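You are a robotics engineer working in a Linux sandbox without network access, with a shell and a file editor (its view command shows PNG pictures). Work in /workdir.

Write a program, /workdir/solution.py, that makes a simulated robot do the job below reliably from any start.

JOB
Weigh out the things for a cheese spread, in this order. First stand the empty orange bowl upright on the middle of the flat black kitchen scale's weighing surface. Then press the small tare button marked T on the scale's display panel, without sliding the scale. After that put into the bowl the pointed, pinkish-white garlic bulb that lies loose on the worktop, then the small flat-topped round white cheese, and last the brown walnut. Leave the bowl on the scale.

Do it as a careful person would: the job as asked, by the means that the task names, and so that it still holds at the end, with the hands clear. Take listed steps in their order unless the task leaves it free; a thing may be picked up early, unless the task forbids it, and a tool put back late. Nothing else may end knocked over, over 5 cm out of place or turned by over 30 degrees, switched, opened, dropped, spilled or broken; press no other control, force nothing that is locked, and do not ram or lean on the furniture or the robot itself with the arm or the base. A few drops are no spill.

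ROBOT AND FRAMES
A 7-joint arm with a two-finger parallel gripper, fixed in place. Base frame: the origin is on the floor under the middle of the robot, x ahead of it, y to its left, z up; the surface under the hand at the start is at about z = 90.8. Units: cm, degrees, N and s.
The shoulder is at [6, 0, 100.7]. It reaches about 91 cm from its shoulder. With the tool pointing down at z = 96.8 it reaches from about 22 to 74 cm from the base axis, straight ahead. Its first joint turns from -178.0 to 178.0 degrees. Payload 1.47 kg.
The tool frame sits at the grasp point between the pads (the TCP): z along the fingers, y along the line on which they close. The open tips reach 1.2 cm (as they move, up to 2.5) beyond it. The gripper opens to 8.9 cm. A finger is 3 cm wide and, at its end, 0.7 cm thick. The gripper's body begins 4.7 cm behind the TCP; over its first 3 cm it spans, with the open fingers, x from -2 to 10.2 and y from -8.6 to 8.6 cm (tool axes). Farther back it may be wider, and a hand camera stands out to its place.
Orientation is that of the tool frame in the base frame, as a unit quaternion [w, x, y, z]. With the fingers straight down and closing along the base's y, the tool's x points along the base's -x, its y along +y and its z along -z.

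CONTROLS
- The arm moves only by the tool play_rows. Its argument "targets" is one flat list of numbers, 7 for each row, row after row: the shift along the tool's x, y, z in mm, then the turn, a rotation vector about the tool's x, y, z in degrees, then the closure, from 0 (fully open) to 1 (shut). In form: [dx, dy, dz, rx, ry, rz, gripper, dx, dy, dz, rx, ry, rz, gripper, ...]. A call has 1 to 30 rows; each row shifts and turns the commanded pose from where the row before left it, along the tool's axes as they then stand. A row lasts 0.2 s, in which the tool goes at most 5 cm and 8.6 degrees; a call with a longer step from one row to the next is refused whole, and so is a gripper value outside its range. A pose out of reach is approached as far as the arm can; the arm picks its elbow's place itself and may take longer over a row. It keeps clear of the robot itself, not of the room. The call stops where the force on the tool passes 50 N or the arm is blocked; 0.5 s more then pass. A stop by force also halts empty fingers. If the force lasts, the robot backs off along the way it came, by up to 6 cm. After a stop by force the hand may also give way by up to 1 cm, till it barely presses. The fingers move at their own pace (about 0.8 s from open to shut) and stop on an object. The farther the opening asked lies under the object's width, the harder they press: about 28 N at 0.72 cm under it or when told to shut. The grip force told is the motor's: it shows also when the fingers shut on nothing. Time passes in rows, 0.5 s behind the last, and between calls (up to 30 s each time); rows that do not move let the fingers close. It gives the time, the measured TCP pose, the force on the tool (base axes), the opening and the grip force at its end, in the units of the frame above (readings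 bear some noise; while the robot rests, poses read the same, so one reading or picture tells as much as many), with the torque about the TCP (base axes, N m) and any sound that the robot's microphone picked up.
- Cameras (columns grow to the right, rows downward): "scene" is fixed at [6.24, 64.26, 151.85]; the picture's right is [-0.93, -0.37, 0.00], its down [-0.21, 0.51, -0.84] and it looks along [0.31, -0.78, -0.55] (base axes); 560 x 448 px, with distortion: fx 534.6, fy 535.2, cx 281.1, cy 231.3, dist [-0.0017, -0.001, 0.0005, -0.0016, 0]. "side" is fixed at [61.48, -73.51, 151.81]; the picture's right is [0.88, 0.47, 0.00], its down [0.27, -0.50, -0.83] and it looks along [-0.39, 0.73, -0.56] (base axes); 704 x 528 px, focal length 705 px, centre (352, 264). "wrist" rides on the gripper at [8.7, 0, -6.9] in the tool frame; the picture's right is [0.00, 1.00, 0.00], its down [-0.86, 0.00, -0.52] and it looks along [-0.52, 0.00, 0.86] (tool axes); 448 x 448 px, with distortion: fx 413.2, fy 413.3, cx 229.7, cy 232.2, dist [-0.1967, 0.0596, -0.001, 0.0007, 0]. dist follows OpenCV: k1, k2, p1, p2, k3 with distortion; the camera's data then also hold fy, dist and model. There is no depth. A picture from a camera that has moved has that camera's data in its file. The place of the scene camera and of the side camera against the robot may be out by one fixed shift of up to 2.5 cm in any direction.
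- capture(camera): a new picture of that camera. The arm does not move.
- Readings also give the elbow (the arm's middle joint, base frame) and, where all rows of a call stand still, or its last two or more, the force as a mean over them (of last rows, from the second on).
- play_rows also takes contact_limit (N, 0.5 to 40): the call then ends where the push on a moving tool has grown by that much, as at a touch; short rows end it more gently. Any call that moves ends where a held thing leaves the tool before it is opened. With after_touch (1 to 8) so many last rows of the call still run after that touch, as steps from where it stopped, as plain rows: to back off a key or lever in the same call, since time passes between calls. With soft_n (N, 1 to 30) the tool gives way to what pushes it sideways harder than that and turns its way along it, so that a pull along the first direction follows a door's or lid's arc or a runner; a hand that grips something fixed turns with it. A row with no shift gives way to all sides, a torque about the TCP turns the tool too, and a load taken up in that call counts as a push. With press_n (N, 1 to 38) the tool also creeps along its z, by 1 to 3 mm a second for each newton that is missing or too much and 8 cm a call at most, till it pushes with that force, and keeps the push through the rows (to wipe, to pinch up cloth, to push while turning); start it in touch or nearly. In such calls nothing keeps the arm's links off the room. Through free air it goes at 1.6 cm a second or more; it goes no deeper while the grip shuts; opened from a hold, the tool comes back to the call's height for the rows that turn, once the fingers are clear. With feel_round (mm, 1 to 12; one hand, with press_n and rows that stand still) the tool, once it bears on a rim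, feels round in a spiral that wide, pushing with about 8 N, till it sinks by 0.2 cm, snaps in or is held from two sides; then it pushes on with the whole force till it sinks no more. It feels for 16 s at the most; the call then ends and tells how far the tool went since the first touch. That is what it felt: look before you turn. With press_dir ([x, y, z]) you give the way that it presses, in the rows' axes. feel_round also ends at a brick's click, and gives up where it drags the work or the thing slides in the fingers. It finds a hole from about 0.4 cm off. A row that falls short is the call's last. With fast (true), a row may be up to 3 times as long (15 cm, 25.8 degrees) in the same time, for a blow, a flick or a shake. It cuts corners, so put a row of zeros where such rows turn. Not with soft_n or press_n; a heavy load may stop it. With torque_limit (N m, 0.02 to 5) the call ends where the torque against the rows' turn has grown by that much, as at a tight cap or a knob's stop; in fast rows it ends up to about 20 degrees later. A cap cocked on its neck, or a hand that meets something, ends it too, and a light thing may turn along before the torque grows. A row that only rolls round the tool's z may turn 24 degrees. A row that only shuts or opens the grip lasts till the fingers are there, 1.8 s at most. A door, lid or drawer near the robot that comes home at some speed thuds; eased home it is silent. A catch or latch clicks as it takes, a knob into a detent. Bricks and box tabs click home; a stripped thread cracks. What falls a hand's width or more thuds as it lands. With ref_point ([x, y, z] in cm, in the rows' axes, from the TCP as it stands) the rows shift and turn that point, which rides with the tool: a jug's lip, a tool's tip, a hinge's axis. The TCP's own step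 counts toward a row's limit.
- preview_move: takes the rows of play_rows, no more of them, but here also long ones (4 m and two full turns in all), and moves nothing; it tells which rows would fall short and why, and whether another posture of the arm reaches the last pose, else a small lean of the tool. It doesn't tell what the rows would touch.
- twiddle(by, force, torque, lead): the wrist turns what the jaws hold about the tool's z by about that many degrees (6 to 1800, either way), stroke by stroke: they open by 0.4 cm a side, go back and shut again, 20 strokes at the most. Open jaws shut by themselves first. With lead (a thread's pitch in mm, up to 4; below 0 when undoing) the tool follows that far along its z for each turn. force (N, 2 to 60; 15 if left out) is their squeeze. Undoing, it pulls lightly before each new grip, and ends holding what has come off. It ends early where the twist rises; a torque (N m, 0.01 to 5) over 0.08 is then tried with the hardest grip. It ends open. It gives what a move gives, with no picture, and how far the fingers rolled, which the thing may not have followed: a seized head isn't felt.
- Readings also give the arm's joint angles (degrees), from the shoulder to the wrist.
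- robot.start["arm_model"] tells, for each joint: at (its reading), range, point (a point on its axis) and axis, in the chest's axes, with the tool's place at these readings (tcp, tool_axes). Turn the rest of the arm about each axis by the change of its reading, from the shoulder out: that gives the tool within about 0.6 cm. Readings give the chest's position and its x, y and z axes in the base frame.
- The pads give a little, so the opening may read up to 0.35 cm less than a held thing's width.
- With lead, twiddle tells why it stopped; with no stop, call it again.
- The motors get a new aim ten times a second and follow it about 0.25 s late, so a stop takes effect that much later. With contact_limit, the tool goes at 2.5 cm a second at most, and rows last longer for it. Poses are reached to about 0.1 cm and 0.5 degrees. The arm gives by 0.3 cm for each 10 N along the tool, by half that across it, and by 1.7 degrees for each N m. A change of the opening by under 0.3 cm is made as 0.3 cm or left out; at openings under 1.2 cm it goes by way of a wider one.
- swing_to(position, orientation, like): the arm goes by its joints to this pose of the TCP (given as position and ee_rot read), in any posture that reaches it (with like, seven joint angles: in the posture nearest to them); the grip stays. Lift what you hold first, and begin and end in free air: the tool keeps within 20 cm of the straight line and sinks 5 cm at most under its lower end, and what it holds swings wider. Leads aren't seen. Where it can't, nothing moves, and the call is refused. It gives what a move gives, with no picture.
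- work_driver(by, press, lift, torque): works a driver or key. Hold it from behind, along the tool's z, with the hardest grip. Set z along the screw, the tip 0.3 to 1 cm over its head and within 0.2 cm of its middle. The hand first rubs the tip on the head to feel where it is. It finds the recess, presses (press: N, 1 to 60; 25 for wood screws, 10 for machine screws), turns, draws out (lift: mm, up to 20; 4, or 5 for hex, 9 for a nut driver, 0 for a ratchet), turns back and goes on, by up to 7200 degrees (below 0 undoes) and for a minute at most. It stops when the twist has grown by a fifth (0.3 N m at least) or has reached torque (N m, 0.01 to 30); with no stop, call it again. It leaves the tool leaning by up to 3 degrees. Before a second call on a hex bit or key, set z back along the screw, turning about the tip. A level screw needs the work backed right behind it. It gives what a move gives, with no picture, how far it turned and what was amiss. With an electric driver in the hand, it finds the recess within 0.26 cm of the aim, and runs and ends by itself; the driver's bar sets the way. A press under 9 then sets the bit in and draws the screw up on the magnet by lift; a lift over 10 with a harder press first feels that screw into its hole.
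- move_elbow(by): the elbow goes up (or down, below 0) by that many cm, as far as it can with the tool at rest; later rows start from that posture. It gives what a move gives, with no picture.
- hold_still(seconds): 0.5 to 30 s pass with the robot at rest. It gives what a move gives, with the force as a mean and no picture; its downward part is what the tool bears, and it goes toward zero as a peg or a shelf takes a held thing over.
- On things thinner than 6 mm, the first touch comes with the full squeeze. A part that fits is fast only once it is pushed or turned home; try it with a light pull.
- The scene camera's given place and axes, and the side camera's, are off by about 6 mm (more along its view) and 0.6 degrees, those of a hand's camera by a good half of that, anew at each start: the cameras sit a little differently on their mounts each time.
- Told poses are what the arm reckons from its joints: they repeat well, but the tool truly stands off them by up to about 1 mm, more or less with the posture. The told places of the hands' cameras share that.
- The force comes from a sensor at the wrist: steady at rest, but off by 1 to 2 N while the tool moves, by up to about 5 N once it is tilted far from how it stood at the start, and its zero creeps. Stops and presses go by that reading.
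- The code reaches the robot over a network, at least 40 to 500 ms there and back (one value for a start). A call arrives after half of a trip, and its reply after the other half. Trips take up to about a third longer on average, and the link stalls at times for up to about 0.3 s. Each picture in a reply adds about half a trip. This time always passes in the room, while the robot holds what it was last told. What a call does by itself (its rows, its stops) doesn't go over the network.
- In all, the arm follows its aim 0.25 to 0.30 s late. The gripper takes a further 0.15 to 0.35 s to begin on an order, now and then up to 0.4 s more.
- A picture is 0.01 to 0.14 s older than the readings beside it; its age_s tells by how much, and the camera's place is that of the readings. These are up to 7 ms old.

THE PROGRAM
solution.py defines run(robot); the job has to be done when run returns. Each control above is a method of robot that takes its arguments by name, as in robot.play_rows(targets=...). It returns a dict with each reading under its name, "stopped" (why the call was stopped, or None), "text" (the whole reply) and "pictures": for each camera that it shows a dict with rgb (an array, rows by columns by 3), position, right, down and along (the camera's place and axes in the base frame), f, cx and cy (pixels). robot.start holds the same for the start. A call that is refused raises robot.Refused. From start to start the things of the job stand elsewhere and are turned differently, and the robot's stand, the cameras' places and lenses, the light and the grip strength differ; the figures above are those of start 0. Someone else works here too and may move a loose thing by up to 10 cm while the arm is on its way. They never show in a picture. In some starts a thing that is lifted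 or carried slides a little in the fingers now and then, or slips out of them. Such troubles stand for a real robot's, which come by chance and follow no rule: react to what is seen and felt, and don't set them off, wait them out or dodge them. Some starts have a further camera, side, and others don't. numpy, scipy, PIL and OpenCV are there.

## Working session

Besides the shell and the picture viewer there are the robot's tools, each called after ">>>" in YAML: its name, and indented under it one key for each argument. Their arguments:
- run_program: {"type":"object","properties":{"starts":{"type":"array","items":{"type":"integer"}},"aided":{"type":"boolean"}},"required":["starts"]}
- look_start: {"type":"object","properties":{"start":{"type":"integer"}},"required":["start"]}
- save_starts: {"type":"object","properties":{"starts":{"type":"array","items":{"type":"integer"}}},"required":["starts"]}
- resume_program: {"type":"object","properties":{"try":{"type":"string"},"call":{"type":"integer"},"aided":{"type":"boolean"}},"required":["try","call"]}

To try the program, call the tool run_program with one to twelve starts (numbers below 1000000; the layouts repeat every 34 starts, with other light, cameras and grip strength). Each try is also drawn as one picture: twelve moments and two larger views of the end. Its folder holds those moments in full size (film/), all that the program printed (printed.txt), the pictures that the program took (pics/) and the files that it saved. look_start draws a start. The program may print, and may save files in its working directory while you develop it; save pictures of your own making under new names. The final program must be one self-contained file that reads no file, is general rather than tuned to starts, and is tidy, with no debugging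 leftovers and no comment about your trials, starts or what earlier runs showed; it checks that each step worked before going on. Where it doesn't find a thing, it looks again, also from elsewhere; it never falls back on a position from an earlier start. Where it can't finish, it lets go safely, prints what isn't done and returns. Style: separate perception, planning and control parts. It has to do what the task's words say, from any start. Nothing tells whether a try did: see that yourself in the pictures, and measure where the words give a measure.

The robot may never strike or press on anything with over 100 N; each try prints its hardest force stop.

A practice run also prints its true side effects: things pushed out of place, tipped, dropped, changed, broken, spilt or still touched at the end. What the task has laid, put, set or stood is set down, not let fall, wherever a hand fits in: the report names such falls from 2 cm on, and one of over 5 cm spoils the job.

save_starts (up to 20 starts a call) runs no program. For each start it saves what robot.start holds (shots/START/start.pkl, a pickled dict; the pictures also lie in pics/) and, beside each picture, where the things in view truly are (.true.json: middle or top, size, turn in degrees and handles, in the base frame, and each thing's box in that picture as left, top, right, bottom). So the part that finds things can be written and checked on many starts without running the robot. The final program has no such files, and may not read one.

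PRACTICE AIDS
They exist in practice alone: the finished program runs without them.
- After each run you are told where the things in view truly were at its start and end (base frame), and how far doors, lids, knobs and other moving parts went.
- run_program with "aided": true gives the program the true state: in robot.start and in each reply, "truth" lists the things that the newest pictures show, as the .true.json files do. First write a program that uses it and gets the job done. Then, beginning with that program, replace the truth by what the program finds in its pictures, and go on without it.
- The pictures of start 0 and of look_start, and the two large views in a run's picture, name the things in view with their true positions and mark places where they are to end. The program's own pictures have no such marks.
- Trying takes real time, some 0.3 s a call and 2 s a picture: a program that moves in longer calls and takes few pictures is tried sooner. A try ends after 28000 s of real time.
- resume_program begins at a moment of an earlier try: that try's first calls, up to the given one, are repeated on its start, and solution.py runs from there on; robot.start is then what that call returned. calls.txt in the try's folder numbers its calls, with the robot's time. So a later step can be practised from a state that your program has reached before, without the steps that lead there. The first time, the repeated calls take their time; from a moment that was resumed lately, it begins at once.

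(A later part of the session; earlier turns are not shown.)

```bash
cd /workdir && cat dev/parts/b_perception.py dev/parts/c_perception2.py
```

```text
# =============================================================================
# Perception
# =============================================================================

class View:
    """A picture of the wrist camera with its projection and what the hand hides in it."""

    def __init__(self, picture, tool, opening, mount=np.zeros(6), held=None):
        self.rgb = np.ascontiguousarray(picture["rgb"][..., :3])
        self.lens = np.array([[picture["f"], 0, picture["cx"]],
                              [0, picture.get("fy", picture["f"]), picture["cy"]], [0, 0, 1.0]])
        self.distortion = np.array(picture.get("dist", np.zeros(5)), float)
        u, _, vt = np.linalg.svd(np.array([picture[key] for key in ("right", "down", "along")], float).T)
        self.told = Pose(np.array(picture["position"], float), u @ vt)
        self.remount(mount)
        self.visible = self._visible(tool, opening, held)
        self.blob_cache = {}

    def remount(self, mount):
        """Correct the camera's told place by a shift and a turn in its own axes."""
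        self.camera = Pose(self.told.place(mount[:3]), self.told.axes @ turn(mount[3:]))

    def project(self, points):
        local = self.camera.local(points)
        x, y = (np.clip(local[..., i] / np.maximum(local[..., 2], 0.1), -1.2, 1.2) for i in (0, 1))
        k1, k2, p1, p2, k3 = self.distortion
        r2 = x * x + y * y
        gain = 1 + r2 * (k1 + r2 * (k2 + r2 * k3))
        bent = np.stack([x * gain + 2 * p1 * x * y + p2 * (r2 + 2 * x * x),
                         y * gain + p1 * (r2 + 2 * y * y) + 2 * p2 * x * y], -1)
        return bent * np.diag(self.lens)[:2] + self.lens[:2, 2]

    def rays(self, pixels):
        pixels = np.asarray(pixels, float)
        flat = cv2.undistortPointsIter(pixels.reshape(-1, 1, 2), self.lens, self.distortion, None, None,
                                       (cv2.TERM_CRITERIA_COUNT, 15, 0)).reshape(-1, 2)
        rays = np.c_[flat, np.ones(len(flat))] @ self.camera.axes.T
        return (rays / np.linalg.norm(rays, axis=1, keepdims=True)).reshape(pixels.shape[:-1] + (3,))

    def on_level(self, pixels, z):
        """Where the lines of sight of these pixels meet the level plane at height z."""
        rays = self.rays(pixels)
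        return self.camera.at + rays * ((z - self.camera.at[2]) / np.minimum(rays[..., 2:], -0.05))

    def sample(self, image, points):
        pixels = self.project(points)
        return ndimage.map_coordinates(image, [pixels[..., 1], pixels[..., 0]], order=1, output=np.float32)

    def sees(self, points):
        return self.sample(self.visible, points) > 0.99

    def channel(self, colour):
        """An image in which things of this colour are bright and the worktop is dark."""
        red, green, blue = cv2.split(cv2.GaussianBlur(self.rgb.astype(np.float32), (0, 0), 0.8))
        if colour == "white":
            return np.minimum(np.minimum(red, green), blue)
        if colour == "green":
            return np.maximum(3 * (green - red), 0)
        if colour == "orange":
            return np.maximum(red - blue, 0)
        return red

    def _visible(self, tool, opening, held):
        visible = np.zeros(self.rgb.shape[:2], np.uint8)
        visible[2:-2, 2:-2] = 1
        sections = ((fingertip_depth(opening) + 0.2, 1.0), (0.0, 1.7), (-2.5, 3.4))
        hidden = [[(x, side * (opening / 2 + y), z)
                   for z, thickness in sections for x in (-1.8, 1.8) for y in (-0.3, thickness)]
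                  for side in (-1, 1)]
        for part in hidden if held is None else hidden + [held]:
            cv2.fillConvexPoly(visible, cv2.convexHull(self.project(tool.place(part)).astype(np.int32)), 0)
        return visible


def opened(mask, size):
    """A mask without its parts that are narrower than this many cells."""
    disc = cv2.getStructuringElement(cv2.MORPH_ELLIPSE, (size, size))
    return cv2.morphologyEx(mask.astype(np.uint8), cv2.MORPH_OPEN, disc)


# ---- Compact patches of one colour --------------------------------------------

@dataclass(frozen=True)
class Blob:
    view: View
    pixel: np.ndarray       # its middle
    outline: np.ndarray     # its convex outline across the line of sight, at unit distance
    across: np.ndarray      # the two axes of that outline in the base frame
    rgb: np.ndarray
    sharpness: float

    def at(self, z):
        return self.view.on_level(self.pixel, z)

    def widths(self, middle):
        """Its extents along 36 directions, if its middle lies at this point."""
        angles = np.radians(np.arange(0, 180, 5))
        spans = np.ptp(self.outline @ np.array([np.cos(angles), np.sin(angles)]), axis=0)
        return spans * np.linalg.norm(middle - self.view.camera.at)

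    def width_along(self, direction, middle):
        inplane = self.across @ direction
        span = np.ptp(self.outline @ (inplane / np.linalg.norm(inplane)))
        return float(span * np.linalg.norm(middle - self.view.camera.at))

    def hue_saturation(self):
        hue, saturation, _ = cv2.cvtColor(self.rgb.astype(np.float32)[None, None], cv2.COLOR_RGB2HSV)[0, 0]
        return wrap(float(hue)), float(saturation)


def make_blob(view, contour, sharpness):
    hull = cv2.convexHull(contour)
    rays = view.rays(hull[:, 0])
    sight = rays.mean(0) / np.linalg.norm(rays.mean(0))
    right = np.cross(view.camera.axes[:, 1], sight)
    right /= np.linalg.norm(right)
    across = np.array([right, np.cross(sight, right)])
    outline = (rays / (rays @ sight)[:, None]) @ across.T
    moments = cv2.moments((1000 * outline).astype(np.float32))
    middle = np.array([moments["m10"], moments["m01"]]) / moments["m00"] / 1000
    inside = cv2.fillPoly(np.zeros(view.visible.shape, np.uint8), [contour], 1) > 0
    return Blob(view, view.project(view.camera.at + 30 * (sight + middle @ across)), outline - middle, across,
                np.median(view.rgb[inside], axis=0), sharpness)


def find_blobs(view, colour):
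    """Wholly visible, nearly convex patches that stand out in a colour, each cut where its edge is sharpest."""
    if colour in view.blob_cache:
        return view.blob_cache[colour]
    image = view.channel(colour)
    shade = np.log(image + 25)
    edges = np.hypot(cv2.Sobel(shade, cv2.CV_32F, 1, 0), cv2.Sobel(shade, cv2.CV_32F, 0, 1)) / 8
    found = []
    for threshold in np.geomspace(30, 230, 26):
        mask = cv2.morphologyEx((image > threshold).astype(np.uint8), cv2.MORPH_CLOSE, np.ones((3, 3)))
        mask = opened(ndimage.binary_fill_holes(mask) if colour == "orange" else mask, 7)
        contours, links = cv2.findContours(mask, cv2.RETR_CCOMP, cv2.CHAIN_APPROX_NONE)
        for contour, link in zip(contours, links[0] if contours else ()):
            area = cv2.contourArea(contour)
            columns, rows = contour[:, 0].T
            if link[3] >= 0 or area < 150 or not view.visible[rows, columns].all():
                continue
            sharpness = float(np.mean(np.percentile(edges[rows, columns], (10, 30, 50))))
            if area > 0.86 * cv2.contourArea(cv2.convexHull(contour)) and sharpness > 0.025:
                found.append((sharpness, area, contour[:, 0].mean(0), contour))
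    kept = []
    for sharpness, area, middle, contour in sorted(found, key=lambda entry: -entry[0]):
        if all(np.linalg.norm(middle - other[2]) > 0.4 * np.sqrt(max(area, other[1]))
               or max(area, other[1]) > 3 * min(area, other[1]) for other in kept):
            kept.append((sharpness, area, middle, contour))
    view.blob_cache[colour] = [make_blob(view, contour, sharpness) for sharpness, _, _, contour in kept]
    return view.blob_cache[colour]


def has_colour(blob, colour):
    hue, saturation = blob.hue_saturation()
    if colour == "white":
        return saturation < 0.5 and blob.rgb.max() > 90 and (saturation < 0.15 or -45 < hue < 100)
    if colour == "brown":
        return 8 < hue < 50 and 0.38 < saturation < 0.86 and blob.rgb.max() > 55
    if colour == "green":
        return 85 < hue < 175 and saturation > 0.25
    return -5 < hue < 40 and saturation > 0.6


def surround_share(blob, middle, radius):
    """The brightness round a blob as a share of its own."""
    return float(np.median(blob.view.sample(blob.view.rgb.max(2), circle(middle, radius + 0.9))) / blob.rgb.max())


# ---- The small things ---------------------------------------------------------

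def sightings(view, kind, worktop):
    """The blobs of a view that look like this kind of thing lying on the dark worktop."""
    found = []
    for blob in find_blobs(view, kind.colour):
        middle = blob.at(worktop + kind.middle)
        widths = blob.widths(middle)
        if (has_colour(blob, kind.colour) and kind.length[0] < widths.max() < kind.length[1]
                and widths.min() > (0.78 if kind is GARLIC else 0.48) * widths.max() and blob.sharpness > 0.06
                and surround_share(blob, middle, widths.max() / 2) < 0.8):
            found.append(blob)
    return found


def triangulate(blobs, expected_z, weight=0.05):
    """The point nearest to the blobs' lines of sight, drawn lightly to a height, and its worst miss."""
    rays = [blob.view.rays(blob.pixel) for blob in blobs]
    normals = [np.eye(3) - np.outer(ray, ray) for ray in rays]
    rows = np.vstack(normals + [weight * UP])
    values = np.concatenate([normal @ blob.view.camera.at for normal, blob in zip(normals, blobs)]
                            + [[weight * expected_z]])
    point = np.linalg.lstsq(rows, values, rcond=None)[0]
    misses = (rows @ point - values)[:-1].reshape(-1, 3)
    return point, float(np.linalg.norm(misses, axis=1).max())


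def rank_places(views, kind, worktop):
    """Places where this kind of thing seems to lie, those on which the most views agree first."""
    z = worktop + kind.middle
    loose = [(blob, blob.at(z)) for view in views for blob in sightings(view, kind, worktop)]
    ranked = []
    while loose:
        seed = max(loose, key=lambda one: sum(level_distance(one[1], other[1]) < 1.5 for other in loose))[1]
        group = [one for one in loose if level_distance(one[1], seed) < 1.5]
        loose = [one for one in loose if level_distance(one[1], seed) >= 1.5]
        place = np.median([at for _, at in group], axis=0)
        in_view = max(sum(view.sees(circle(place, kind.radius + 0.5, 45)).all() for view in views), len(group))
        agreement = len(group) / (in_view + 1)
        if agreement > 0.2:
            ranked.append((agreement * np.mean([blob.sharpness for blob, _ in group]), place))
    return [place for _, place in sorted(ranked, key=lambda entry: -entry[0])]


def still_lies_at(view, kind, place):
    """Whether, all round, it is brighter just inside a thing's expected outline than on the worktop beside it."""
    image = view.channel("brown")
    inner, outer = (view.sample(image, circle(place, kind.radius + offset)) + 5 for offset in (-0.7, 1.5))
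    return np.percentile(inner, 10) > 1.25 * np.percentile(outer, 35)


def lies_loose(scene, place):
    """Whether a thing seen at this place lies free, and not in the bowl or in a tall vessel."""
    tall = scene.standing[scene.standing[:, 2] > scene.worktop + 10]
    around = tall[level_distance(tall, place) < 9] - place
    sides = {int(bearing(offset) // 45) for offset in around}
    return len(sides) < 5 and (scene.bowl is None or level_distance(place, scene.bowl) > 5.0)


# ---- The bowl -----------------------------------------------------------------

def rim_pixels(view, bowl, reach):
    """Pixels of the white stripe, sought this far either side of the rim of a bowl with this frame."""
    image = view.channel("white")
    radii = BOWL_STRIPE[0] + np.arange(-reach - 0.7, reach + 0.7, 0.05)
    pixels = []
    for outward in circle(0.0, 1.0, 5) @ bowl.axes.T:
        line = bowl.place(BOWL_STRIPE[1] * UP) + np.outer(radii, outward)
        profile = view.sample(image, line)
        ridge = profile[14:-14] - np.maximum(profile[:-28], profile[28:])
        weights = np.maximum(ridge - 0.4 * ridge.max(), 0)
        if ridge.max() > 15:
            point = weights @ line[14:-14] / weights.sum()
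            if view.sees(point + np.outer([-0.6, 0.0, 0.6], outward)).all():
                pixels.append(view.project(point))
    return np.array(pixels)


def rim_misses(view, pixels, bowl):
    """How far outside the stripe of a bowl with this frame the lines of sight of these pixels pass."""
    eye, rays = bowl.local(view.camera.at), view.rays(pixels) @ bowl.axes
    return level_distance(eye + rays * (BOWL_STRIPE[1] - eye[2]) / rays[:, 2:], 0.0) - BOWL_STRIPE[0]


def fit_bowl(view, guess, axes=UPRIGHT, free_height=False):
    """The foot point of the bowl near a guess, from the stripe on its rim; None if it is not there."""
    def misfit(foot):
        return np.r_[rim_misses(view, pixels, Pose(foot, axes)), (foot[2] - guess[2]) * (0.01 if free_height else 30.0)]

    foot = guess
    for reach in (1.6, 0.9, 0.6):
        pixels = rim_pixels(view, Pose(foot, axes), reach)
        if len(pixels) < 26:
            return None
        foot = least_squares(misfit, foot, loss="cauchy", f_scale=0.15).x
    return foot if np.sum(np.abs(misfit(foot)) < 0.2) > max(26, 0.7 * len(pixels)) else None


def bowl_may_stand_at(view, foot):
    """False if a good part of the rim of a bowl with this foot point should be in view, and is not there."""
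    rim = circle(foot + BOWL_STRIPE[1] * UP, BOWL_STRIPE[0], 5)
    return len(rim_pixels(view, Pose(foot, UPRIGHT), 0.5)) >= 0.6 * (view.sees(rim).sum() - 10)


def bowl_blobs(view, worktop):
    """The blobs of a view that have the bowl's colour and size."""
    return [blob for blob in find_blobs(view, "orange")
            if has_colour(blob, "orange") and 12.0 < blob.widths(blob.at(worktop + 6.3)).max() < 16.5]


def find_bowl(view, worktop):
    """The foot point of the upright bowl, on the worktop or on the scale; None if it is not wholly seen."""
    for blob, base in product(bowl_blobs(view, worktop), (worktop, worktop + SCALE_HEIGHT)):
        foot = fit_bowl(view, blob.at(base + 6.5) - 6.5 * UP, free_height=True)
        if foot is not None and -2.0 < foot[2] - worktop < 4.0:
            return foot
    return None


def find_leaning_bowl(views, worktop):
    """The frame of a bowl that leans on something, from its rim in several views; None if they do not agree."""
    def frame(x):
        return Pose(x[:3], turn([*x[3:], 0.0])).backed(BOWL_STRIPE[1])

    def misfit(x):
        return np.concatenate([rim_misses(view, pixels, frame(x)) for view, pixels in rims])

    blobs = [blob for view in views for blob in bowl_blobs(view, worktop)]
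    if not blobs:
        return None
    x = np.r_[np.median([blob.at(worktop + BOWL_HEIGHT) for blob in blobs], axis=0), 0.0, 0.0]
    for reach in (2.5, 2.0, 1.6, 0.9, 0.6):
        rims = [(view, rim_pixels(view, frame(x), reach)) for view in views]
        rims = [(view, pixels) for view, pixels in rims if len(pixels) >= 26]
        if len(rims) < 2:
            return None
        x = least_squares(misfit, x, loss="cauchy", f_scale=reach / 4).x
    return frame(x) if np.mean(np.abs(misfit(x)) < 0.25) > 0.7 and np.hypot(*x[3:]) < 50 else None


def flat_patch(view, image, frame, size, step):
    """An image resampled on a rectangle of a frame's x-y plane, with the points of its cells."""
    x, y = np.meshgrid(*(np.arange(-side / 2, side / 2 + step / 2, step) for side in size))
    points = frame.place(np.stack([x, y, np.zeros_like(x)], -1))
    return view.sample(image, points), points


def bowl_inside(view, bowl, height):
    """The bowl's inside on a level grid at a height over its foot: the colours, the points, and what is in view."""
    frame = Pose(bowl + height * UP, UPRIGHT)
    layers = [flat_patch(view, view.rgb[..., i], frame, (16, 16), 0.1) for i in range(3)]
    points = layers[0][1]
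    at_rim = view.on_level(view.project(points), bowl[2] + BOWL_STRIPE[1]) - bowl
    inside = view.sees(points) & (np.hypot(at_rim[..., 0], at_rim[..., 1]) < BOWL_STRIPE[0] - 0.9)
    return cv2.GaussianBlur(np.stack([layer[0] for layer in layers], -1), (0, 0), 1.0), points, inside


def pale_contents(view, bowl, middle=4.0, radius=2.3):
    """Points, against the bowl's base, on the pale things in it, taken as rounded bodies centred at a height."""
    colours, points, inside = bowl_inside(view, bowl, middle)
    paleness = (colours[..., 2] + 5) / (colours[..., 0] + 5)
    mask = ndimage.binary_fill_holes(inside & (paleness > np.percentile(paleness[inside], 20) + 0.22))
    mask = opened(mask, 17) > 0
    inward = np.minimum(0.1 * ndimage.distance_transform_edt(mask)[mask], radius)
    return points[mask] - bowl + np.outer(np.sqrt(radius ** 2 - (radius - inward) ** 2), UP)


def changed_area(before, bowl_before, after, bowl_after):
    """The area of the bowl's inside whose colour differs between two like views, in square cm."""
    first, _, seen = bowl_inside(before, bowl_before, 5.0)
    second, _, seen_again = bowl_inside(after, bowl_after, 5.0)
    inside = seen & seen_again
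    change = np.log((second + 15) / (first + 15))
    change = np.linalg.norm(change - np.median(change[inside], axis=0), axis=-1)
    return 0.01 * opened(inside & (change > 0.25), 9).sum()


# ---- The scale ----------------------------------------------------------------

MARKS = {"display": (DISPLAY_AT, (7.2, 3.3)),                   # place on the scale, window to search
         "button": (BUTTON_AT + [0.0, 0.14, 0.0], (2.0, 2.0)),
         "brand": (BRAND_AT, (6.6, 2.6))}


def scale_frame(x, y, z, yaw):
    return Pose(np.array([x, y, z]), turn(yaw * UP))


def find_mark(view, scale, name):
    """The pixel of the middle of a bright mark that should lie near its place on the scale, or None."""
    place, window = MARKS[name]
    patch, points = flat_patch(view, view.channel("white"), Pose(scale.place(place), scale.axes), window, 0.05)
    dark, bright = np.percentile(patch, (15, 99))
    mask = (patch > (dark + bright) / 2).astype(np.uint8)
    border = np.r_[mask[0], mask[-1], mask[:, 0], mask[:, -1]]
    if not view.sees(points).all() or bright < 1.4 * dark + 12 or border.mean() > 0.1:
        return None
    count, labels = cv2.connectedComponents(cv2.dilate(mask, np.ones((7, 11))))
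    mask &= labels == 1 + np.argmax([mask[labels == label].sum() for label in range(1, count)])
    _, _, width, height = 0.05 * np.array(cv2.boundingRect(mask))
    wanted = {"display": DISPLAY_SIZE, "button": (0.85, 1.0), "brand": (4.15, 0.75)}[name]
    if abs(width - wanted[0]) > 0.55 or abs(height - wanted[1]) > 0.55:
        return None
    if name == "display":
        cv2.fillConvexPoly(mask, cv2.convexHull(cv2.findNonZero(mask)), 1)
    return view.project(points[mask > 0].mean(0))


def find_marks(view, scale, names=tuple(MARKS)):
    """The scale's marks that a view shows, as (view, name, pixel)."""
    found = [(view, name, find_mark(view, scale, name)) for name in names]
    return [mark for mark in found if mark[2] is not None]


def mark_misses(marks, scale):
    return np.concatenate([view.project(scale.place(MARKS[name][0])) - pixel for view, name, pixel in marks])


def fit_scale(marks, scale):
    """The scale's frame, at the same height, that explains these marks best."""
    def frame(x):
        return scale_frame(x[0], x[1], scale.at[2], x[2])

    return frame(least_squares(lambda x: mark_misses(marks, frame(x)), [*scale.at[:2], bearing(scale.axes[:, 0])]).x)


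def find_scale(view, z):
    """The scale's frame from its display and tare button, taking its top to be at height z; or None."""
    image = view.channel("white")
    for threshold in np.geomspace(215, 60, 10):
        mask = cv2.morphologyEx((image > threshold).astype(np.uint8), cv2.MORPH_CLOSE, np.ones((5, 5)))
        for contour in cv2.findContours(mask, cv2.RETR_LIST, cv2.CHAIN_APPROX_SIMPLE)[0]:
            if cv2.contourArea(contour) < 200:
                continue
            hull = view.on_level(cv2.convexHull(contour)[:, 0], z)[:, :2].astype(np.float32)
            middle, size, angle = cv2.minAreaRect(hull)
            wrong_size = np.abs(sorted(size, reverse=True) - DISPLAY_SIZE).max() > 0.55
            if wrong_size or cv2.contourArea(hull) < 0.84 * np.prod(size):
                continue
            for yaw in angle + (0 if size[0] > size[1] else 90) + np.array([0, 180]):
                scale = scale_frame(*(np.r_[middle, z] - turn(yaw * UP) @ DISPLAY_AT), yaw)
                marks = find_marks(view, scale, ("display", "button"))
                if len(marks) == 2:
                    return fit_scale(marks, scale)
    return None


def calibrate(marks, scale):
    """The camera's mounting error, the scale's frame and the misfit in pixels, from marks seen from several sides."""
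    views = {id(view): view for view, _, _ in marks}.values()

    def misfit(x):
        for view in views:
            view.remount(x[:6])
        priors = np.r_[x[:3] / 0.3, x[3:6] / 0.35, (x[8] - scale.at[2]) / 3.0]
        return np.r_[mark_misses(marks, scale_frame(*x[6:])) / 0.4, priors]

    fit = least_squares(misfit, np.r_[np.zeros(6), scale.at, bearing(scale.axes[:, 0])], loss="soft_l1", f_scale=2.0)
    return fit.x[:6], scale_frame(*fit.x[6:]), float(0.4 * np.sqrt(np.mean(misfit(fit.x)[:-7] ** 2)))


def display_shows_zero(view, scale):
    """Whether the display reads "0 g": two signs, the first of them a ring with one tall hole."""
    display = Pose(scale.place(DISPLAY_AT), scale.axes)
    patch, _ = flat_patch(view, view.channel("white"), display, DISPLAY_SIZE - 0.3, 0.03)
    ink = patch < np.mean(np.percentile(patch, (3, 70)))
    runs = ndimage.find_objects(ndimage.label(ink.sum(0) > 3)[0])
    signs = [columns for columns, in runs if columns.stop - columns.start > 6]
    if len(signs) != 2:
        return False
    first = np.pad(ink[:, signs[0]], 1)
    holes = ndimage.find_objects(ndimage.label(ndimage.binary_fill_holes(first) & ~first)[0])
    return any(0.03 * (rows.stop - rows.start) > 0.7 for rows, _ in holes)


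# ---- Whatever else stands on the worktop --------------------------------------

STEREO_SIZE = 224
STEREO_LENS = np.array([[195.0, 0, 112], [0, 195.0, 112], [0, 0, 1]])


def stereo_image(view):
    """A small undistorted grey copy of a view, with the mask of its usable pixels."""
    maps = cv2.initUndistortRectifyMap(view.lens, view.distortion, None, STEREO_LENS, (STEREO_SIZE,) * 2, cv2.CV_32FC1)
    grey = cv2.GaussianBlur(np.sqrt(view.rgb.astype(np.float32).mean(2)), (0, 0), 1.2)
    grey = cv2.remap(grey - grey.mean(), *maps, cv2.INTER_LINEAR, borderMode=cv2.BORDER_REPLICATE)
    return grey, cv2.erode(cv2.remap(view.visible, *maps, cv2.INTER_NEAREST), np.ones((5, 5)))


def sweep_levels(view, neighbours, images, worktop):
    """Points on the edges in a view, each at the height where the neighbouring views match it best."""
    def from_level(camera, z):
        return STEREO_LENS @ camera.axes.T @ np.c_[np.eye(3)[:, :2], z * UP - camera.at]

    def window_mean(image):
        return cv2.blur(image, (9, 9))[edge]

    def mean_and_spread(image):
        mean = window_mean(image)
        return mean, np.sqrt(np.maximum(window_mean(image * image) - mean ** 2, 0) + 0.004)

    grey, usable = images[id(view)]
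    edge = (np.hypot(cv2.Sobel(grey, cv2.CV_32F, 1, 0), cv2.Sobel(grey, cv2.CV_32F, 0, 1)) > 0.72) & (usable > 0)
    mean, spread = mean_and_spread(grey)
    eye = view.camera.at
    levels = eye[2] - 1 / np.linspace(1 / 150, 1 / (eye[2] - worktop - 28), 130)
    scores = np.zeros((len(levels), edge.sum()), np.float32)
    for (row, z), other in product(enumerate(levels), neighbours):
        warp = from_level(other.camera, z) @ np.linalg.inv(from_level(view.camera, z))
        moved, seen = (cv2.warpPerspective(image, warp, grey.shape, flags=cv2.INTER_LINEAR | cv2.WARP_INVERSE_MAP,
                                           borderMode=cv2.BORDER_REPLICATE) for image in images[id(other)])
        other_mean, other_spread = mean_and_spread(moved)
        match = (window_mean(moved * grey) - mean * other_mean) / (spread * other_spread)
        match *= np.minimum(1, 2 * np.minimum(spread / other_spread, other_spread / spread))
        scores[row] += seen[edge] * np.maximum(match - 0.55, -0.25)
    best = scores.argmax(0)
    rival = np.where(np.abs(np.arange(len(levels))[:, None] - best) > 5, scores, -9).max(0)
    rows, columns = np.nonzero(edge)
    rays = np.c_[columns, rows, np.ones(len(rows))] @ np.linalg.inv(STEREO_LENS).T @ view.camera.axes.T
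    points = eye + rays * ((levels[best] - eye[2]) / rays[:, 2])[:, None]
    return points[(scores.max(0) > np.maximum(0.45, rival + 0.15)) & (points[:, 2] > worktop + 2.5)]


def standing_points(views, worktop):
    """Points on things that rise from the worktop, by stereo between views that look the same way."""
    images = {id(view): stereo_image(view) for view in views}
    clouds = []
    for view in views:
        others = sorted(views, key=lambda other: np.linalg.norm(other.camera.at - view.camera.at))
        clouds.append(sweep_levels(view, others[1:5], images, worktop))
    trees = [cKDTree(cloud) for cloud in clouds if len(cloud)]
    points = np.vstack(clouds)
    points = points[sum((tree.query(points, distance_upper_bound=0.9)[0] < 1).astype(int) for tree in trees) >= 2]
    cells = np.unique(np.round(points), axis=0)
    return cells[cKDTree(cells).query_ball_point(cells, 3.5, return_length=True) >= 16]


def fixed_points(scene):
    """The scene's standing points without those that belong to the things it knows by name."""
    known = [(place, kind.radius + 3.0, kind.height + 3.0) for kind, place in scene.places.items()]
    scale_middle = scene.scale.place([*SCALE_CORNERS.mean(0), 0.0])
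    known += [(scale_middle, 15.5, SCALE_HEIGHT + 2.5), (scale_middle, 13.0, SCALE_HEIGHT + 8.0)]
    if scene.bowl is not None:
        known.append((scene.bowl, BOWL_STRIPE[0] + 3.5, BOWL_HEIGHT + 4.0))
    points = scene.standing
    for middle, radius, height in known:
        points = points[(level_distance(points, middle) > radius) | (points[:, 2] > scene.worktop + height)]
    return points
```

>>> run_program:
  starts: [139,140,141,142,143,144,145,146,147,148,149,150]

```text
start 139: the program ran to its end; ended at 307 s after 215 calls; force stops 0; side effects: none; picture: runs/034_start139/film.png
truly, at the start (base frame, cm): cereal bowl middle [26.4, 43.6, 95.4], turned 157.0 degrees; kitchen scale pan top [19.3, 66.1, 93.7], turned -46.0 degrees; kitchen scale tare button middle [15.6, 54.9, 93.8], slid to -0.0 (shut 0.0, open 0.2); garlic middle [38.5, 30.4, 94.2], turned -41.0 degrees; goat cheese middle [67.8, 8.1, 93.4], turned 61.0 degrees; walnut middle [58.2, 27.3, 93.0], turned 144.0 degrees
truly, at the end (base frame, cm): cereal bowl middle [19.2, 66.0, 97.2], turned -157.0 degrees; kitchen scale pan top [19.3, 66.1, 93.7], turned -46.0 degrees; kitchen scale tare button middle [15.6, 54.9, 93.8], slid to -0.0 (shut 0.0, open 0.2); garlic middle [19.6, 67.8, 97.7], turned -57.0 degrees; goat cheese middle [18.8, 64.4, 98.2], turned 156.0 degrees; walnut middle [17.7, 62.2, 99.4], turned -89.0 degrees; kitchen scale middle [18.0, 64.8, 92.8], turned -46.0 degrees; wooden spoon middle [41.4, 84.0, 108.3], turned -137.0 degrees
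truly, parts that move: kitchen scale tare button slides from 0 (shut) to 2 (open) mm: -0 at the start, -0 to 2 on the way, -0 at the end; cooker timer knob turns from 0 (shut) to 300 (open) degrees: 0 at the start, 0 to 0 on the way, 0 at the end; plate warmer knob turns from 0 (shut) to 160 (open) degrees: 0 at the start, 0 to 0 on the way, 0 at the end; tall oven knob turns from 0 (shut) to 220 (open) degrees: 0 at the start, 0 to 0 on the way, 0 at the end
Done: the bowl stands on the tared scale with the garlic, the cheese and the walnut in it.

start 140: the program ran to its end; ended at 324 s after 224 calls; force stops 0; side effects: none; picture: runs/034_start140/film.png
truly, at the start (base frame, cm): cereal bowl middle [39.4, 35.2, 94.7], turned 82.0 degrees; kitchen scale pan top [20.4, 47.0, 93.0], turned -41.0 degrees; kitchen scale tare button middle [17.8, 35.6, 93.1], slid to -0.0 (shut 0.0, open 0.2); garlic middle [60.5, -4.0, 93.5], turned 112.0 degrees; goat cheese middle [70.0, 7.6, 92.7], turned -117.0 degrees; walnut middle [40.4, 10.3, 92.4], turned -84.0 degrees
truly, at the end (base frame, cm): cereal bowl middle [20.3, 46.8, 96.5], turned 129.0 degrees; kitchen scale pan top [20.4, 47.0, 93.0], turned -41.0 degrees; kitchen scale tare button middle [17.8, 35.6, 93.1], slid to -0.0 (shut 0.0, open 0.2); garlic middle [20.3, 48.2, 96.8], turned 121.0 degrees; goat cheese middle [20.6, 44.9, 97.8], turned -31.0 degrees; walnut middle [21.1, 50.9, 98.7], turned -88.0 degrees; kitchen scale middle [19.3, 45.7, 92.1], turned -41.0 degrees; garlic jar lid middle [47.1, 60.0, 106.8], turned -131.0 degrees; wooden spoon middle [27.4, 78.5, 107.6], turned -131.0 degrees; garlic jar middle [47.1, 60.0, 98.2], turned -131.0 degrees; garlic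 middle [44.3, 62.0, 93.8], turned 76.0 degrees
truly, parts that move: kitchen scale tare button slides from 0 (shut) to 2 (open) mm: -0 at the start, -0 to 2 on the way, -0 at the end; air fryer timer dial turns from 0 (shut) to 270 (open) degrees: 0 at the start, 0 to 0 on the way, 0 at the end; air fryer drawer slides from 0 (shut) to 210 (open) mm: 0 at the start, 0 to 0 on the way, 0 at the end; air fryer heat dial turns from 0 (shut) to 240 (open) degrees: 0 at the start, 0 to 0 on the way, 0 at the end
Trying to stand the bowl on the middle of the scale: the bowl does not seem to be where it was.
Done: the bowl stands on the tared scale with the garlic, the cheese and the walnut in it.

start 141: the program ran to its end; ended at 346 s after 213 calls; force stops 0; side effects: none; picture: runs/034_start141/film.png
truly, at the start (base frame, cm): cereal bowl middle [49.6, 37.3, 93.7], turned -154.0 degrees; kitchen scale pan top [31.5, 45.6, 92.0], turned -48.0 degrees; kitchen scale tare button middle [27.5, 34.5, 92.1], slid to -0.0 (shut 0.0, open 0.2); garlic middle [55.0, 9.4, 92.5], turned 57.0 degrees; goat cheese middle [64.0, -4.5, 91.7], turned 66.0 degrees; walnut middle [65.5, 21.9, 91.4], turned -98.0 degrees
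truly, at the end (base frame, cm): cereal bowl middle [31.3, 45.5, 95.5], turned -138.0 degrees; kitchen scale pan top [31.5, 45.6, 92.0], turned -48.0 degrees; kitchen scale tare button middle [27.5, 34.5, 92.1], slid to -0.0 (shut 0.0, open 0.2); garlic middle [31.6, 46.9, 95.8], turned 98.0 degrees; goat cheese middle [30.8, 43.7, 96.7], turned 149.0 degrees; walnut middle [34.3, 48.3, 96.9], turned -29.0 degrees; kitchen scale middle [30.2, 44.4, 91.1], turned -48.0 degrees; garlic jar lid middle [60.1, 54.5, 105.8], turned -138.0 degrees; wooden spoon middle [43.0, 75.4, 106.6], turned -139.0 degrees; garlic jar middle [60.1, 54.5, 97.2], turned -138.0 degrees; garlic middle [57.6, 56.9, 92.8], turned 69.0 degrees
truly, parts that move: kitchen scale tare button slides from 0 (shut) to 2 (open) mm: -0 at the start, -0 to 2 on the way, -0 at the end
Done: the bowl stands on the tared scale with the garlic, the cheese and the walnut in it.

start 142: the program ran to its end; ended at 333 s after 207 calls; force stops 0; side effects: none; picture: runs/034_start142/film.png
truly, at the start (base frame, cm): cereal bowl middle [37.3, 31.5, 94.5], turned -55.0 degrees; kitchen scale pan top [27.7, 49.5, 92.8], turned -50.0 degrees; kitchen scale tare button middle [23.3, 38.6, 92.9], slid to -0.0 (shut 0.0, open 0.2); garlic middle [48.5, 36.0, 93.3], turned 128.0 degrees; goat cheese middle [64.6, 7.0, 92.5], turned 130.0 degrees; walnut middle [43.3, 11.0, 92.1], turned -115.0 degrees; kitchen scale middle [26.4, 48.4, 91.9], turned -50.0 degrees
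truly, at the end (base frame, cm): cereal bowl middle [27.5, 49.4, 96.3], turned -24.0 degrees; kitchen scale pan top [27.7, 49.5, 92.8], turned -50.0 degrees; kitchen scale tare button middle [23.3, 38.6, 92.9], slid to -0.0 (shut 0.0, open 0.2); garlic middle [28.2, 50.7, 96.6], turned 85.0 degrees; goat cheese middle [26.8, 47.7, 97.5], turned 157.0 degrees; walnut middle [30.4, 52.8, 98.3], turned -103.0 degrees; kitchen scale middle [26.4, 48.4, 91.9], turned -50.0 degrees; wooden spoon middle [43.8, 74.6, 107.4], turned -140.0 degrees; garlic jar lid middle [60.2, 53.2, 106.6], turned -140.0 degrees; garlic jar middle [60.2, 53.2, 98.0], turned -140.0 degrees
truly, parts that move: kitchen scale tare button slides from 0 (shut) to 2 (open) mm: -0 at the start, -0 to 2 on the way, -0 at the end
Done: the bowl stands on the tared scale with the garlic, the cheese and the walnut in it.

start 143: the program ran to its end; ended at 381 s after 244 calls; force stops 0; side effects: none; picture: runs/034_start143/film.png
truly, at the start (base frame, cm): cereal bowl middle [20.4, 47.1, 95.3], turned 84.0 degrees; kitchen scale pan top [10.8, 64.8, 93.6], turned -43.0 degrees; kitchen scale tare button middle [7.6, 53.4, 93.7], slid to -0.0 (shut 0.0, open 0.2); garlic middle [38.0, 23.8, 94.1], turned -161.0 degrees; goat cheese middle [67.9, 19.0, 93.3], turned 169.0 degrees; walnut middle [37.3, 49.9, 93.0], turned 76.0 degrees
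truly, at the end (base frame, cm): cereal bowl middle [10.7, 64.9, 97.1], turned 84.0 degrees; kitchen scale pan top [10.8, 64.8, 93.6], turned -43.0 degrees; kitchen scale tare button middle [7.6, 53.4, 93.7], slid to -0.0 (shut 0.0, open 0.2); garlic middle [10.8, 66.6, 97.5], turned -53.0 degrees; goat cheese middle [10.5, 63.1, 98.2], turned -77.0 degrees; walnut middle [14.2, 66.0, 97.9], turned 86.0 degrees; kitchen scale middle [9.6, 63.5, 92.7], turned -43.0 degrees; wooden spoon middle [29.2, 86.5, 108.2], turned -134.0 degrees; garlic jar lid middle [48.0, 67.0, 107.4], turned -133.0 degrees; short spatula middle [36.2, 87.8, 105.4], turned -134.0 degrees
truly, parts that move: kitchen scale tare button slides from 0 (shut) to 2 (open) mm: -0 at the start, -0 to 2 on the way, -0 at the end; cooker timer knob turns from 0 (shut) to 300 (open) degrees: 0 at the start, 0 to 0 on the way, 0 at the end; air fryer timer dial turns from 0 (shut) to 270 (open) degrees: 0 at the start, 0 to 0 on the way, 0 at the end
Trying to put the cheese into the bowl: a move did not reach its end (stopped in row 8: the held thing left the tool; the commanded pose is now the measured one).
Done: the bowl stands on the tared scale with the garlic, the cheese and the walnut in it.

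start 144: the program ran to its end; ended at 395 s after 207 calls; force stops 0; side effects: none; picture: runs/034_start144/film.png
truly, at the start (base frame, cm): cereal bowl middle [36.8, 24.8, 94.5], turned 20.0 degrees; kitchen scale pan top [29.3, 50.0, 92.8], turned -48.0 degrees; kitchen scale tare button middle [25.3, 39.0, 92.9], slid to -0.0 (shut 0.0, open 0.2); garlic middle [45.2, 13.2, 93.3], turned 71.0 degrees; goat cheese middle [67.1, -6.6, 92.5], turned -166.0 degrees; walnut middle [57.0, 4.6, 92.2], turned -13.0 degrees; kitchen scale middle [28.0, 48.8, 91.9], turned -48.0 degrees
truly, at the end (base frame, cm): cereal bowl middle [29.2, 50.1, 96.3], turned 49.0 degrees; kitchen scale pan top [29.3, 50.0, 92.8], turned -48.0 degrees; kitchen scale tare button middle [25.3, 39.0, 92.9], slid to -0.0 (shut 0.0, open 0.2); garlic middle [29.4, 51.5, 96.6], turned 117.0 degrees; goat cheese middle [29.2, 48.1, 97.6], turned -91.0 degrees; walnut middle [30.1, 54.2, 98.1], turned 100.0 degrees; kitchen scale middle [28.0, 48.8, 91.9], turned -48.0 degrees; garlic jar lid middle [59.5, 57.2, 106.6], turned -138.0 degrees; wooden spoon middle [42.3, 78.0, 107.4], turned -138.0 degrees; garlic jar middle [59.5, 57.2, 98.0], turned -138.0 degrees; garlic middle [57.0, 59.6, 93.6], turned 69.0 degrees
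truly, parts that move: kitchen scale tare button slides from 0 (shut) to 2 (open) mm: -0 at the start, -0 to 2 on the way, -0 at the end; cooker timer knob turns from 0 (shut) to 300 (open) degrees: 0 at the start, 0 to 0 on the way, 0 at the end
Done: the bowl stands on the tared scale with the garlic, the cheese and the walnut in it.

start 145: the program ran to its end; ended at 320 s after 209 calls; force stops 0; side effects: none; picture: runs/034_start145/film.png
truly, at the start (base frame, cm): cereal bowl middle [32.6, 20.2, 93.5], turned 171.0 degrees; kitchen scale pan top [39.7, 40.7, 91.8], turned -84.0 degrees; kitchen scale tare button middle [29.9, 34.1, 91.9], slid to -0.0 (shut 0.0, open 0.2); garlic middle [50.1, 12.5, 92.3], turned -95.0 degrees; goat cheese middle [56.4, -25.3, 91.5], turned 177.0 degrees; walnut middle [41.4, 3.2, 91.2], turned 177.0 degrees; kitchen scale middle [37.9, 40.5, 90.9], turned -84.0 degrees; wooden spoon middle [68.8, 36.4, 106.4], turned -174.0 degrees; cooker timer knob middle [19.4, 59.8, 83.6], turned to 0.0 degrees (shut 0.0, open 300.0)
truly, at the end (base frame, cm): cereal bowl middle [39.7, 40.6, 95.3], turned -172.0 degrees; kitchen scale pan top [39.7, 40.7, 91.8], turned -84.0 degrees; kitchen scale tare button middle [30.0, 34.1, 91.9], slid to -0.0 (shut 0.0, open 0.2); garlic middle [40.9, 41.8, 95.6], turned -92.0 degrees; goat cheese middle [38.2, 39.3, 96.5], turned -90.0 degrees; walnut middle [43.0, 38.4, 97.2], turned -23.0 degrees; kitchen scale middle [37.9, 40.5, 90.9], turned -84.0 degrees; wooden spoon middle [68.8, 36.4, 106.4], turned -174.0 degrees; cooker timer knob middle [19.4, 59.8, 83.6], turned to 0.0 degrees (shut 0.0, open 300.0); short spatula middle [75.0, 33.0, 103.6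], turned -174.0 degrees
truly, parts that move: kitchen scale tare button slides from 0 (shut) to 2 (open) mm: -0 at the start, -0 to 2 on the way, -0 at the end; cooker timer knob turns from 0 (shut) to 300 (open) degrees: 0 at the start, 0 to 0 on the way, 0 at the end; plate warmer knob turns from 0 (shut) to 160 (open) degrees: 0 at the start, 0 to 0 on the way, 0 at the end; tall oven knob turns from 0 (shut) to 220 (open) degrees: 0 at the start, 0 to 0 on the way, 0 at the end
Done: the bowl stands on the tared scale with the garlic, the cheese and the walnut in it.

start 146: the program ran to its end; ended at 292 s after 206 calls; force stops 0; side effects: none; picture: runs/034_start146/film.png
truly, at the start (base frame, cm): cereal bowl middle [28.8, 29.3, 93.5], turned 2.0 degrees; kitchen scale pan top [25.5, 58.7, 91.8], turned -50.0 degrees; kitchen scale tare button middle [21.0, 47.8, 91.9], slid to -0.0 (shut 0.0, open 0.2); garlic middle [41.5, 10.6, 92.3], turned -135.0 degrees; goat cheese middle [54.7, 9.2, 91.5], turned -2.0 degrees; walnut middle [42.7, 34.5, 91.2], turned 59.0 degrees
truly, at the end (base frame, cm): cereal bowl middle [25.3, 58.8, 95.3], turned 32.0 degrees; kitchen scale pan top [25.5, 58.7, 91.8], turned -50.0 degrees; kitchen scale tare button middle [21.0, 47.8, 91.9], slid to -0.0 (shut 0.0, open 0.2); garlic middle [25.7, 60.4, 95.6], turned -72.0 degrees; goat cheese middle [24.7, 56.9, 96.7], turned 47.0 degrees; walnut middle [29.1, 59.6, 96.5], turned 37.0 degrees; kitchen scale middle [24.1, 57.6, 90.9], turned -50.0 degrees; wooden spoon middle [36.6, 74.3, 106.4], turned -141.0 degrees; garlic jar lid middle [52.9, 52.8, 105.6], turned -140.0 degrees; short spatula middle [43.7, 74.8, 103.6], turned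 -141.0 degrees; long spatula middle [43.2, 77.2, 105.8], turned -140.0 degrees; utensil pot middle [40.4, 74.9, 98.0], turned -140.0 degrees; garlic jar middle [52.9, 52.8, 97.0], turned -140.0 degrees; garlic middle [50.5, 55.3, 92.6], turned 66.0 degrees; garlic middle [56.8, 49.8, 92.4], turned -64.0 degrees; garlic middle [56.7, 54.1, 92.5], turned 0.0 degrees
truly, parts that move: kitchen scale tare button slides from 0 (shut) to 2 (open) mm: -0 at the start, -0 to 2 on the way, -0 at the end
Done: the bowl stands on the tared scale with the garlic, the cheese and the walnut in it.

start 147: the program ran to its end; ended at 316 s after 211 calls; force stops 0; side effects: none; picture: runs/034_start147/film.png
truly, at the start (base frame, cm): cereal bowl middle [44.9, 29.4, 94.2], turned 8.0 degrees; kitchen scale pan top [26.5, 43.9, 92.5], turned -46.0 degrees; kitchen scale tare button middle [22.9, 32.7, 92.6], slid to -0.0 (shut 0.0, open 0.2); garlic middle [33.1, 20.6, 93.0], turned 120.0 degrees; goat cheese middle [37.9, 13.4, 92.2], turned -27.0 degrees; walnut middle [70.2, 8.1, 91.9], turned -46.0 degrees; kitchen scale middle [25.3, 42.7, 91.6], turned -46.0 degrees; wooden spoon middle [35.3, 75.6, 107.2], turned -136.0 degrees; garlic jar lid middle [53.3, 55.5, 106.3], turned -136.0 degrees; garlic jar middle [53.3, 55.5, 97.7], turned -136.0 degrees
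truly, at the end (base frame, cm): cereal bowl middle [26.6, 43.7, 96.0], turned 38.0 degrees; kitchen scale pan top [26.5, 43.9, 92.5], turned -46.0 degrees; kitchen scale tare button middle [22.9, 32.7, 92.6], slid to -0.0 (shut 0.0, open 0.2); garlic middle [27.6, 44.7, 96.4], turned 73.0 degrees; goat cheese middle [25.9, 41.9, 97.3], turned -6.0 degrees; walnut middle [25.5, 47.5, 97.6], turned 114.0 degrees; kitchen scale middle [25.3, 42.7, 91.6], turned -46.0 degrees; garlic jar lid middle [53.3, 55.5, 106.3], turned -136.0 degrees; garlic jar middle [53.3, 55.5, 97.7], turned -136.0 degrees; wooden spoon middle [35.3, 75.6, 107.2], turned -136.0 degrees; garlic middle [50.7, 57.8, 93.3], turned 71.0 degrees
truly, parts that move: kitchen scale tare button slides from 0 (shut) to 2 (open) mm: -0 at the start, -0 to 2 on the way, -0 at the end
Done: the bowl stands on the tared scale with the garlic, the cheese and the walnut in it.

start 148: the program ran to its end; ended at 420 s after 293 calls; force stops 0; side effects: none; picture: runs/034_start148/film.png
truly, at the start (base frame, cm): cereal bowl middle [54.9, 5.5, 94.9], turned -175.0 degrees; kitchen scale pan top [55.3, 22.2, 93.2], turned -90.0 degrees; kitchen scale tare button middle [44.9, 16.7, 93.3], slid to -0.0 (shut 0.0, open 0.2); garlic middle [40.1, -0.9, 93.7], turned 108.0 degrees; goat cheese middle [45.7, -35.1, 92.9], turned 101.0 degrees; walnut middle [53.2, -16.4, 92.5], turned 20.0 degrees; kitchen scale middle [53.5, 22.2, 92.3], turned -90.0 degrees
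truly, at the end (base frame, cm): cereal bowl middle [55.4, 22.3, 96.7], turned -163.0 degrees; kitchen scale pan top [55.3, 22.2, 93.2], turned -90.0 degrees; kitchen scale tare button middle [44.9, 16.7, 93.3], slid to -0.0 (shut 0.0, open 0.2); garlic middle [56.9, 22.8, 97.0], turned 147.0 degrees; goat cheese middle [53.9, 21.7, 97.7], turned 140.0 degrees; walnut middle [59.5, 22.7, 98.7], turned 25.0 degrees; kitchen scale middle [53.5, 22.2, 92.3], turned -90.0 degrees; garlic jar lid middle [82.5, 8.6, 107.0], turned -180.0 degrees; garlic jar middle [82.5, 8.6, 98.4], turned -180.0 degrees; garlic middle [82.2, 12.0, 94.0], turned 27.0 degrees
truly, parts that move: kitchen scale tare button slides from 0 (shut) to 2 (open) mm: -0 at the start, -0 to 2 on the way, -0 at the end
Trying to put the cheese into the bowl: the cheese does not seem to be where it was.
Trying to put the cheese into the bowl: a move did not reach its end (stopped in row 3: the held thing left the tool; the commanded pose is now the measured one).
Trying to put the cheese into the bowl: it slipped from the fingers.
Done: the bowl stands on the tared scale with the garlic, the cheese and the walnut in it.

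start 149: the program ran to its end; ended at 381 s after 245 calls; force stops 0; side effects: none; picture: runs/034_start149/film.png
truly, at the start (base frame, cm): cereal bowl middle [51.7, 2.8, 93.8], turned 80.0 degrees; kitchen scale pan top [53.5, 21.6, 92.1], turned -92.0 degrees; kitchen scale tare button middle [42.9, 16.5, 92.2], slid to -0.0 (shut 0.0, open 0.2); garlic middle [50.0, -31.8, 92.6], turned -44.0 degrees; goat cheese middle [37.8, -26.3, 91.8], turned -86.0 degrees; walnut middle [48.7, -12.1, 91.4], turned 28.0 degrees; herb tin middle [62.6, -26.7, 92.6], turned 178.0 degrees
truly, at the end (base frame, cm): cereal bowl middle [53.7, 21.6, 95.6], turned 79.0 degrees; kitchen scale pan top [53.5, 21.6, 92.1], turned -92.0 degrees; kitchen scale tare button middle [42.9, 16.5, 92.2], slid to -0.0 (shut 0.0, open 0.2); garlic middle [54.7, 22.3, 95.9], turned 54.0 degrees; goat cheese middle [52.3, 20.2, 96.8], turned -21.0 degrees; walnut middle [57.4, 22.7, 97.2], turned 32.0 degrees; kitchen scale middle [51.7, 21.7, 91.2], turned -92.0 degrees; garlic jar lid middle [80.2, 5.5, 105.9], turned 178.0 degrees; garlic jar middle [80.2, 5.5, 97.3], turned 178.0 degrees; garlic middle [80.0, 9.0, 92.9], turned 25.0 degrees
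truly, parts that move: kitchen scale tare button slides from 0 (shut) to 2 (open) mm: -0 at the start, -0 to 2 on the way, -0 at the end
Trying to put the cheese into the bowl: it slipped from the fingers.
Done: the bowl stands on the tared scale with the garlic, the cheese and the walnut in it.

start 150: the program ran to its end; ended at 287 s after 207 calls; force stops 0; side effects: none; picture: runs/034_start150/film.png
truly, at the start (base frame, cm): cereal bowl middle [44.8, 29.8, 94.0], turned 103.0 degrees; kitchen scale pan top [20.1, 46.2, 92.3], turned -46.0 degrees; kitchen scale tare button middle [16.5, 35.0, 92.4], slid to -0.0 (shut 0.0, open 0.2); garlic middle [29.1, 14.7, 92.8], turned 33.0 degrees; goat cheese middle [67.0, 4.5, 92.0], turned 26.0 degrees; walnut middle [38.4, 11.6, 91.6], turned 135.0 degrees; kitchen scale middle [18.8, 44.9, 91.4], turned -46.0 degrees
truly, at the end (base frame, cm): cereal bowl middle [19.6, 46.3, 95.8], turned 132.0 degrees; kitchen scale pan top [20.1, 46.2, 92.3], turned -46.0 degrees; kitchen scale tare button middle [16.5, 35.0, 92.4], slid to -0.0 (shut 0.0, open 0.2); garlic middle [19.5, 47.8, 96.1], turned 134.0 degrees; goat cheese middle [19.0, 44.4, 97.1], turned 119.0 degrees; walnut middle [21.1, 50.0, 97.3], turned -106.0 degrees; kitchen scale middle [18.8, 44.9, 91.4], turned -46.0 degrees; garlic jar lid middle [47.8, 56.7, 106.1], turned -136.0 degrees; wooden spoon middle [29.8, 76.9, 106.9], turned -136.0 degrees; garlic jar middle [47.8, 56.7, 97.5], turned -136.0 degrees; garlic middle [45.2, 59.0, 93.0], turned 71.0 degrees
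truly, parts that move: kitchen scale tare button slides from 0 (shut) to 2 (open) mm: -0 at the start, -0 to 2 on the way, -0 at the end; air fryer drawer slides from 0 (shut) to 210 (open) mm: 0 at the start, 0 to 0 on the way, 0 at the end
Done: the bowl stands on the tared scale with the garlic, the cheese and the walnut in it.
```

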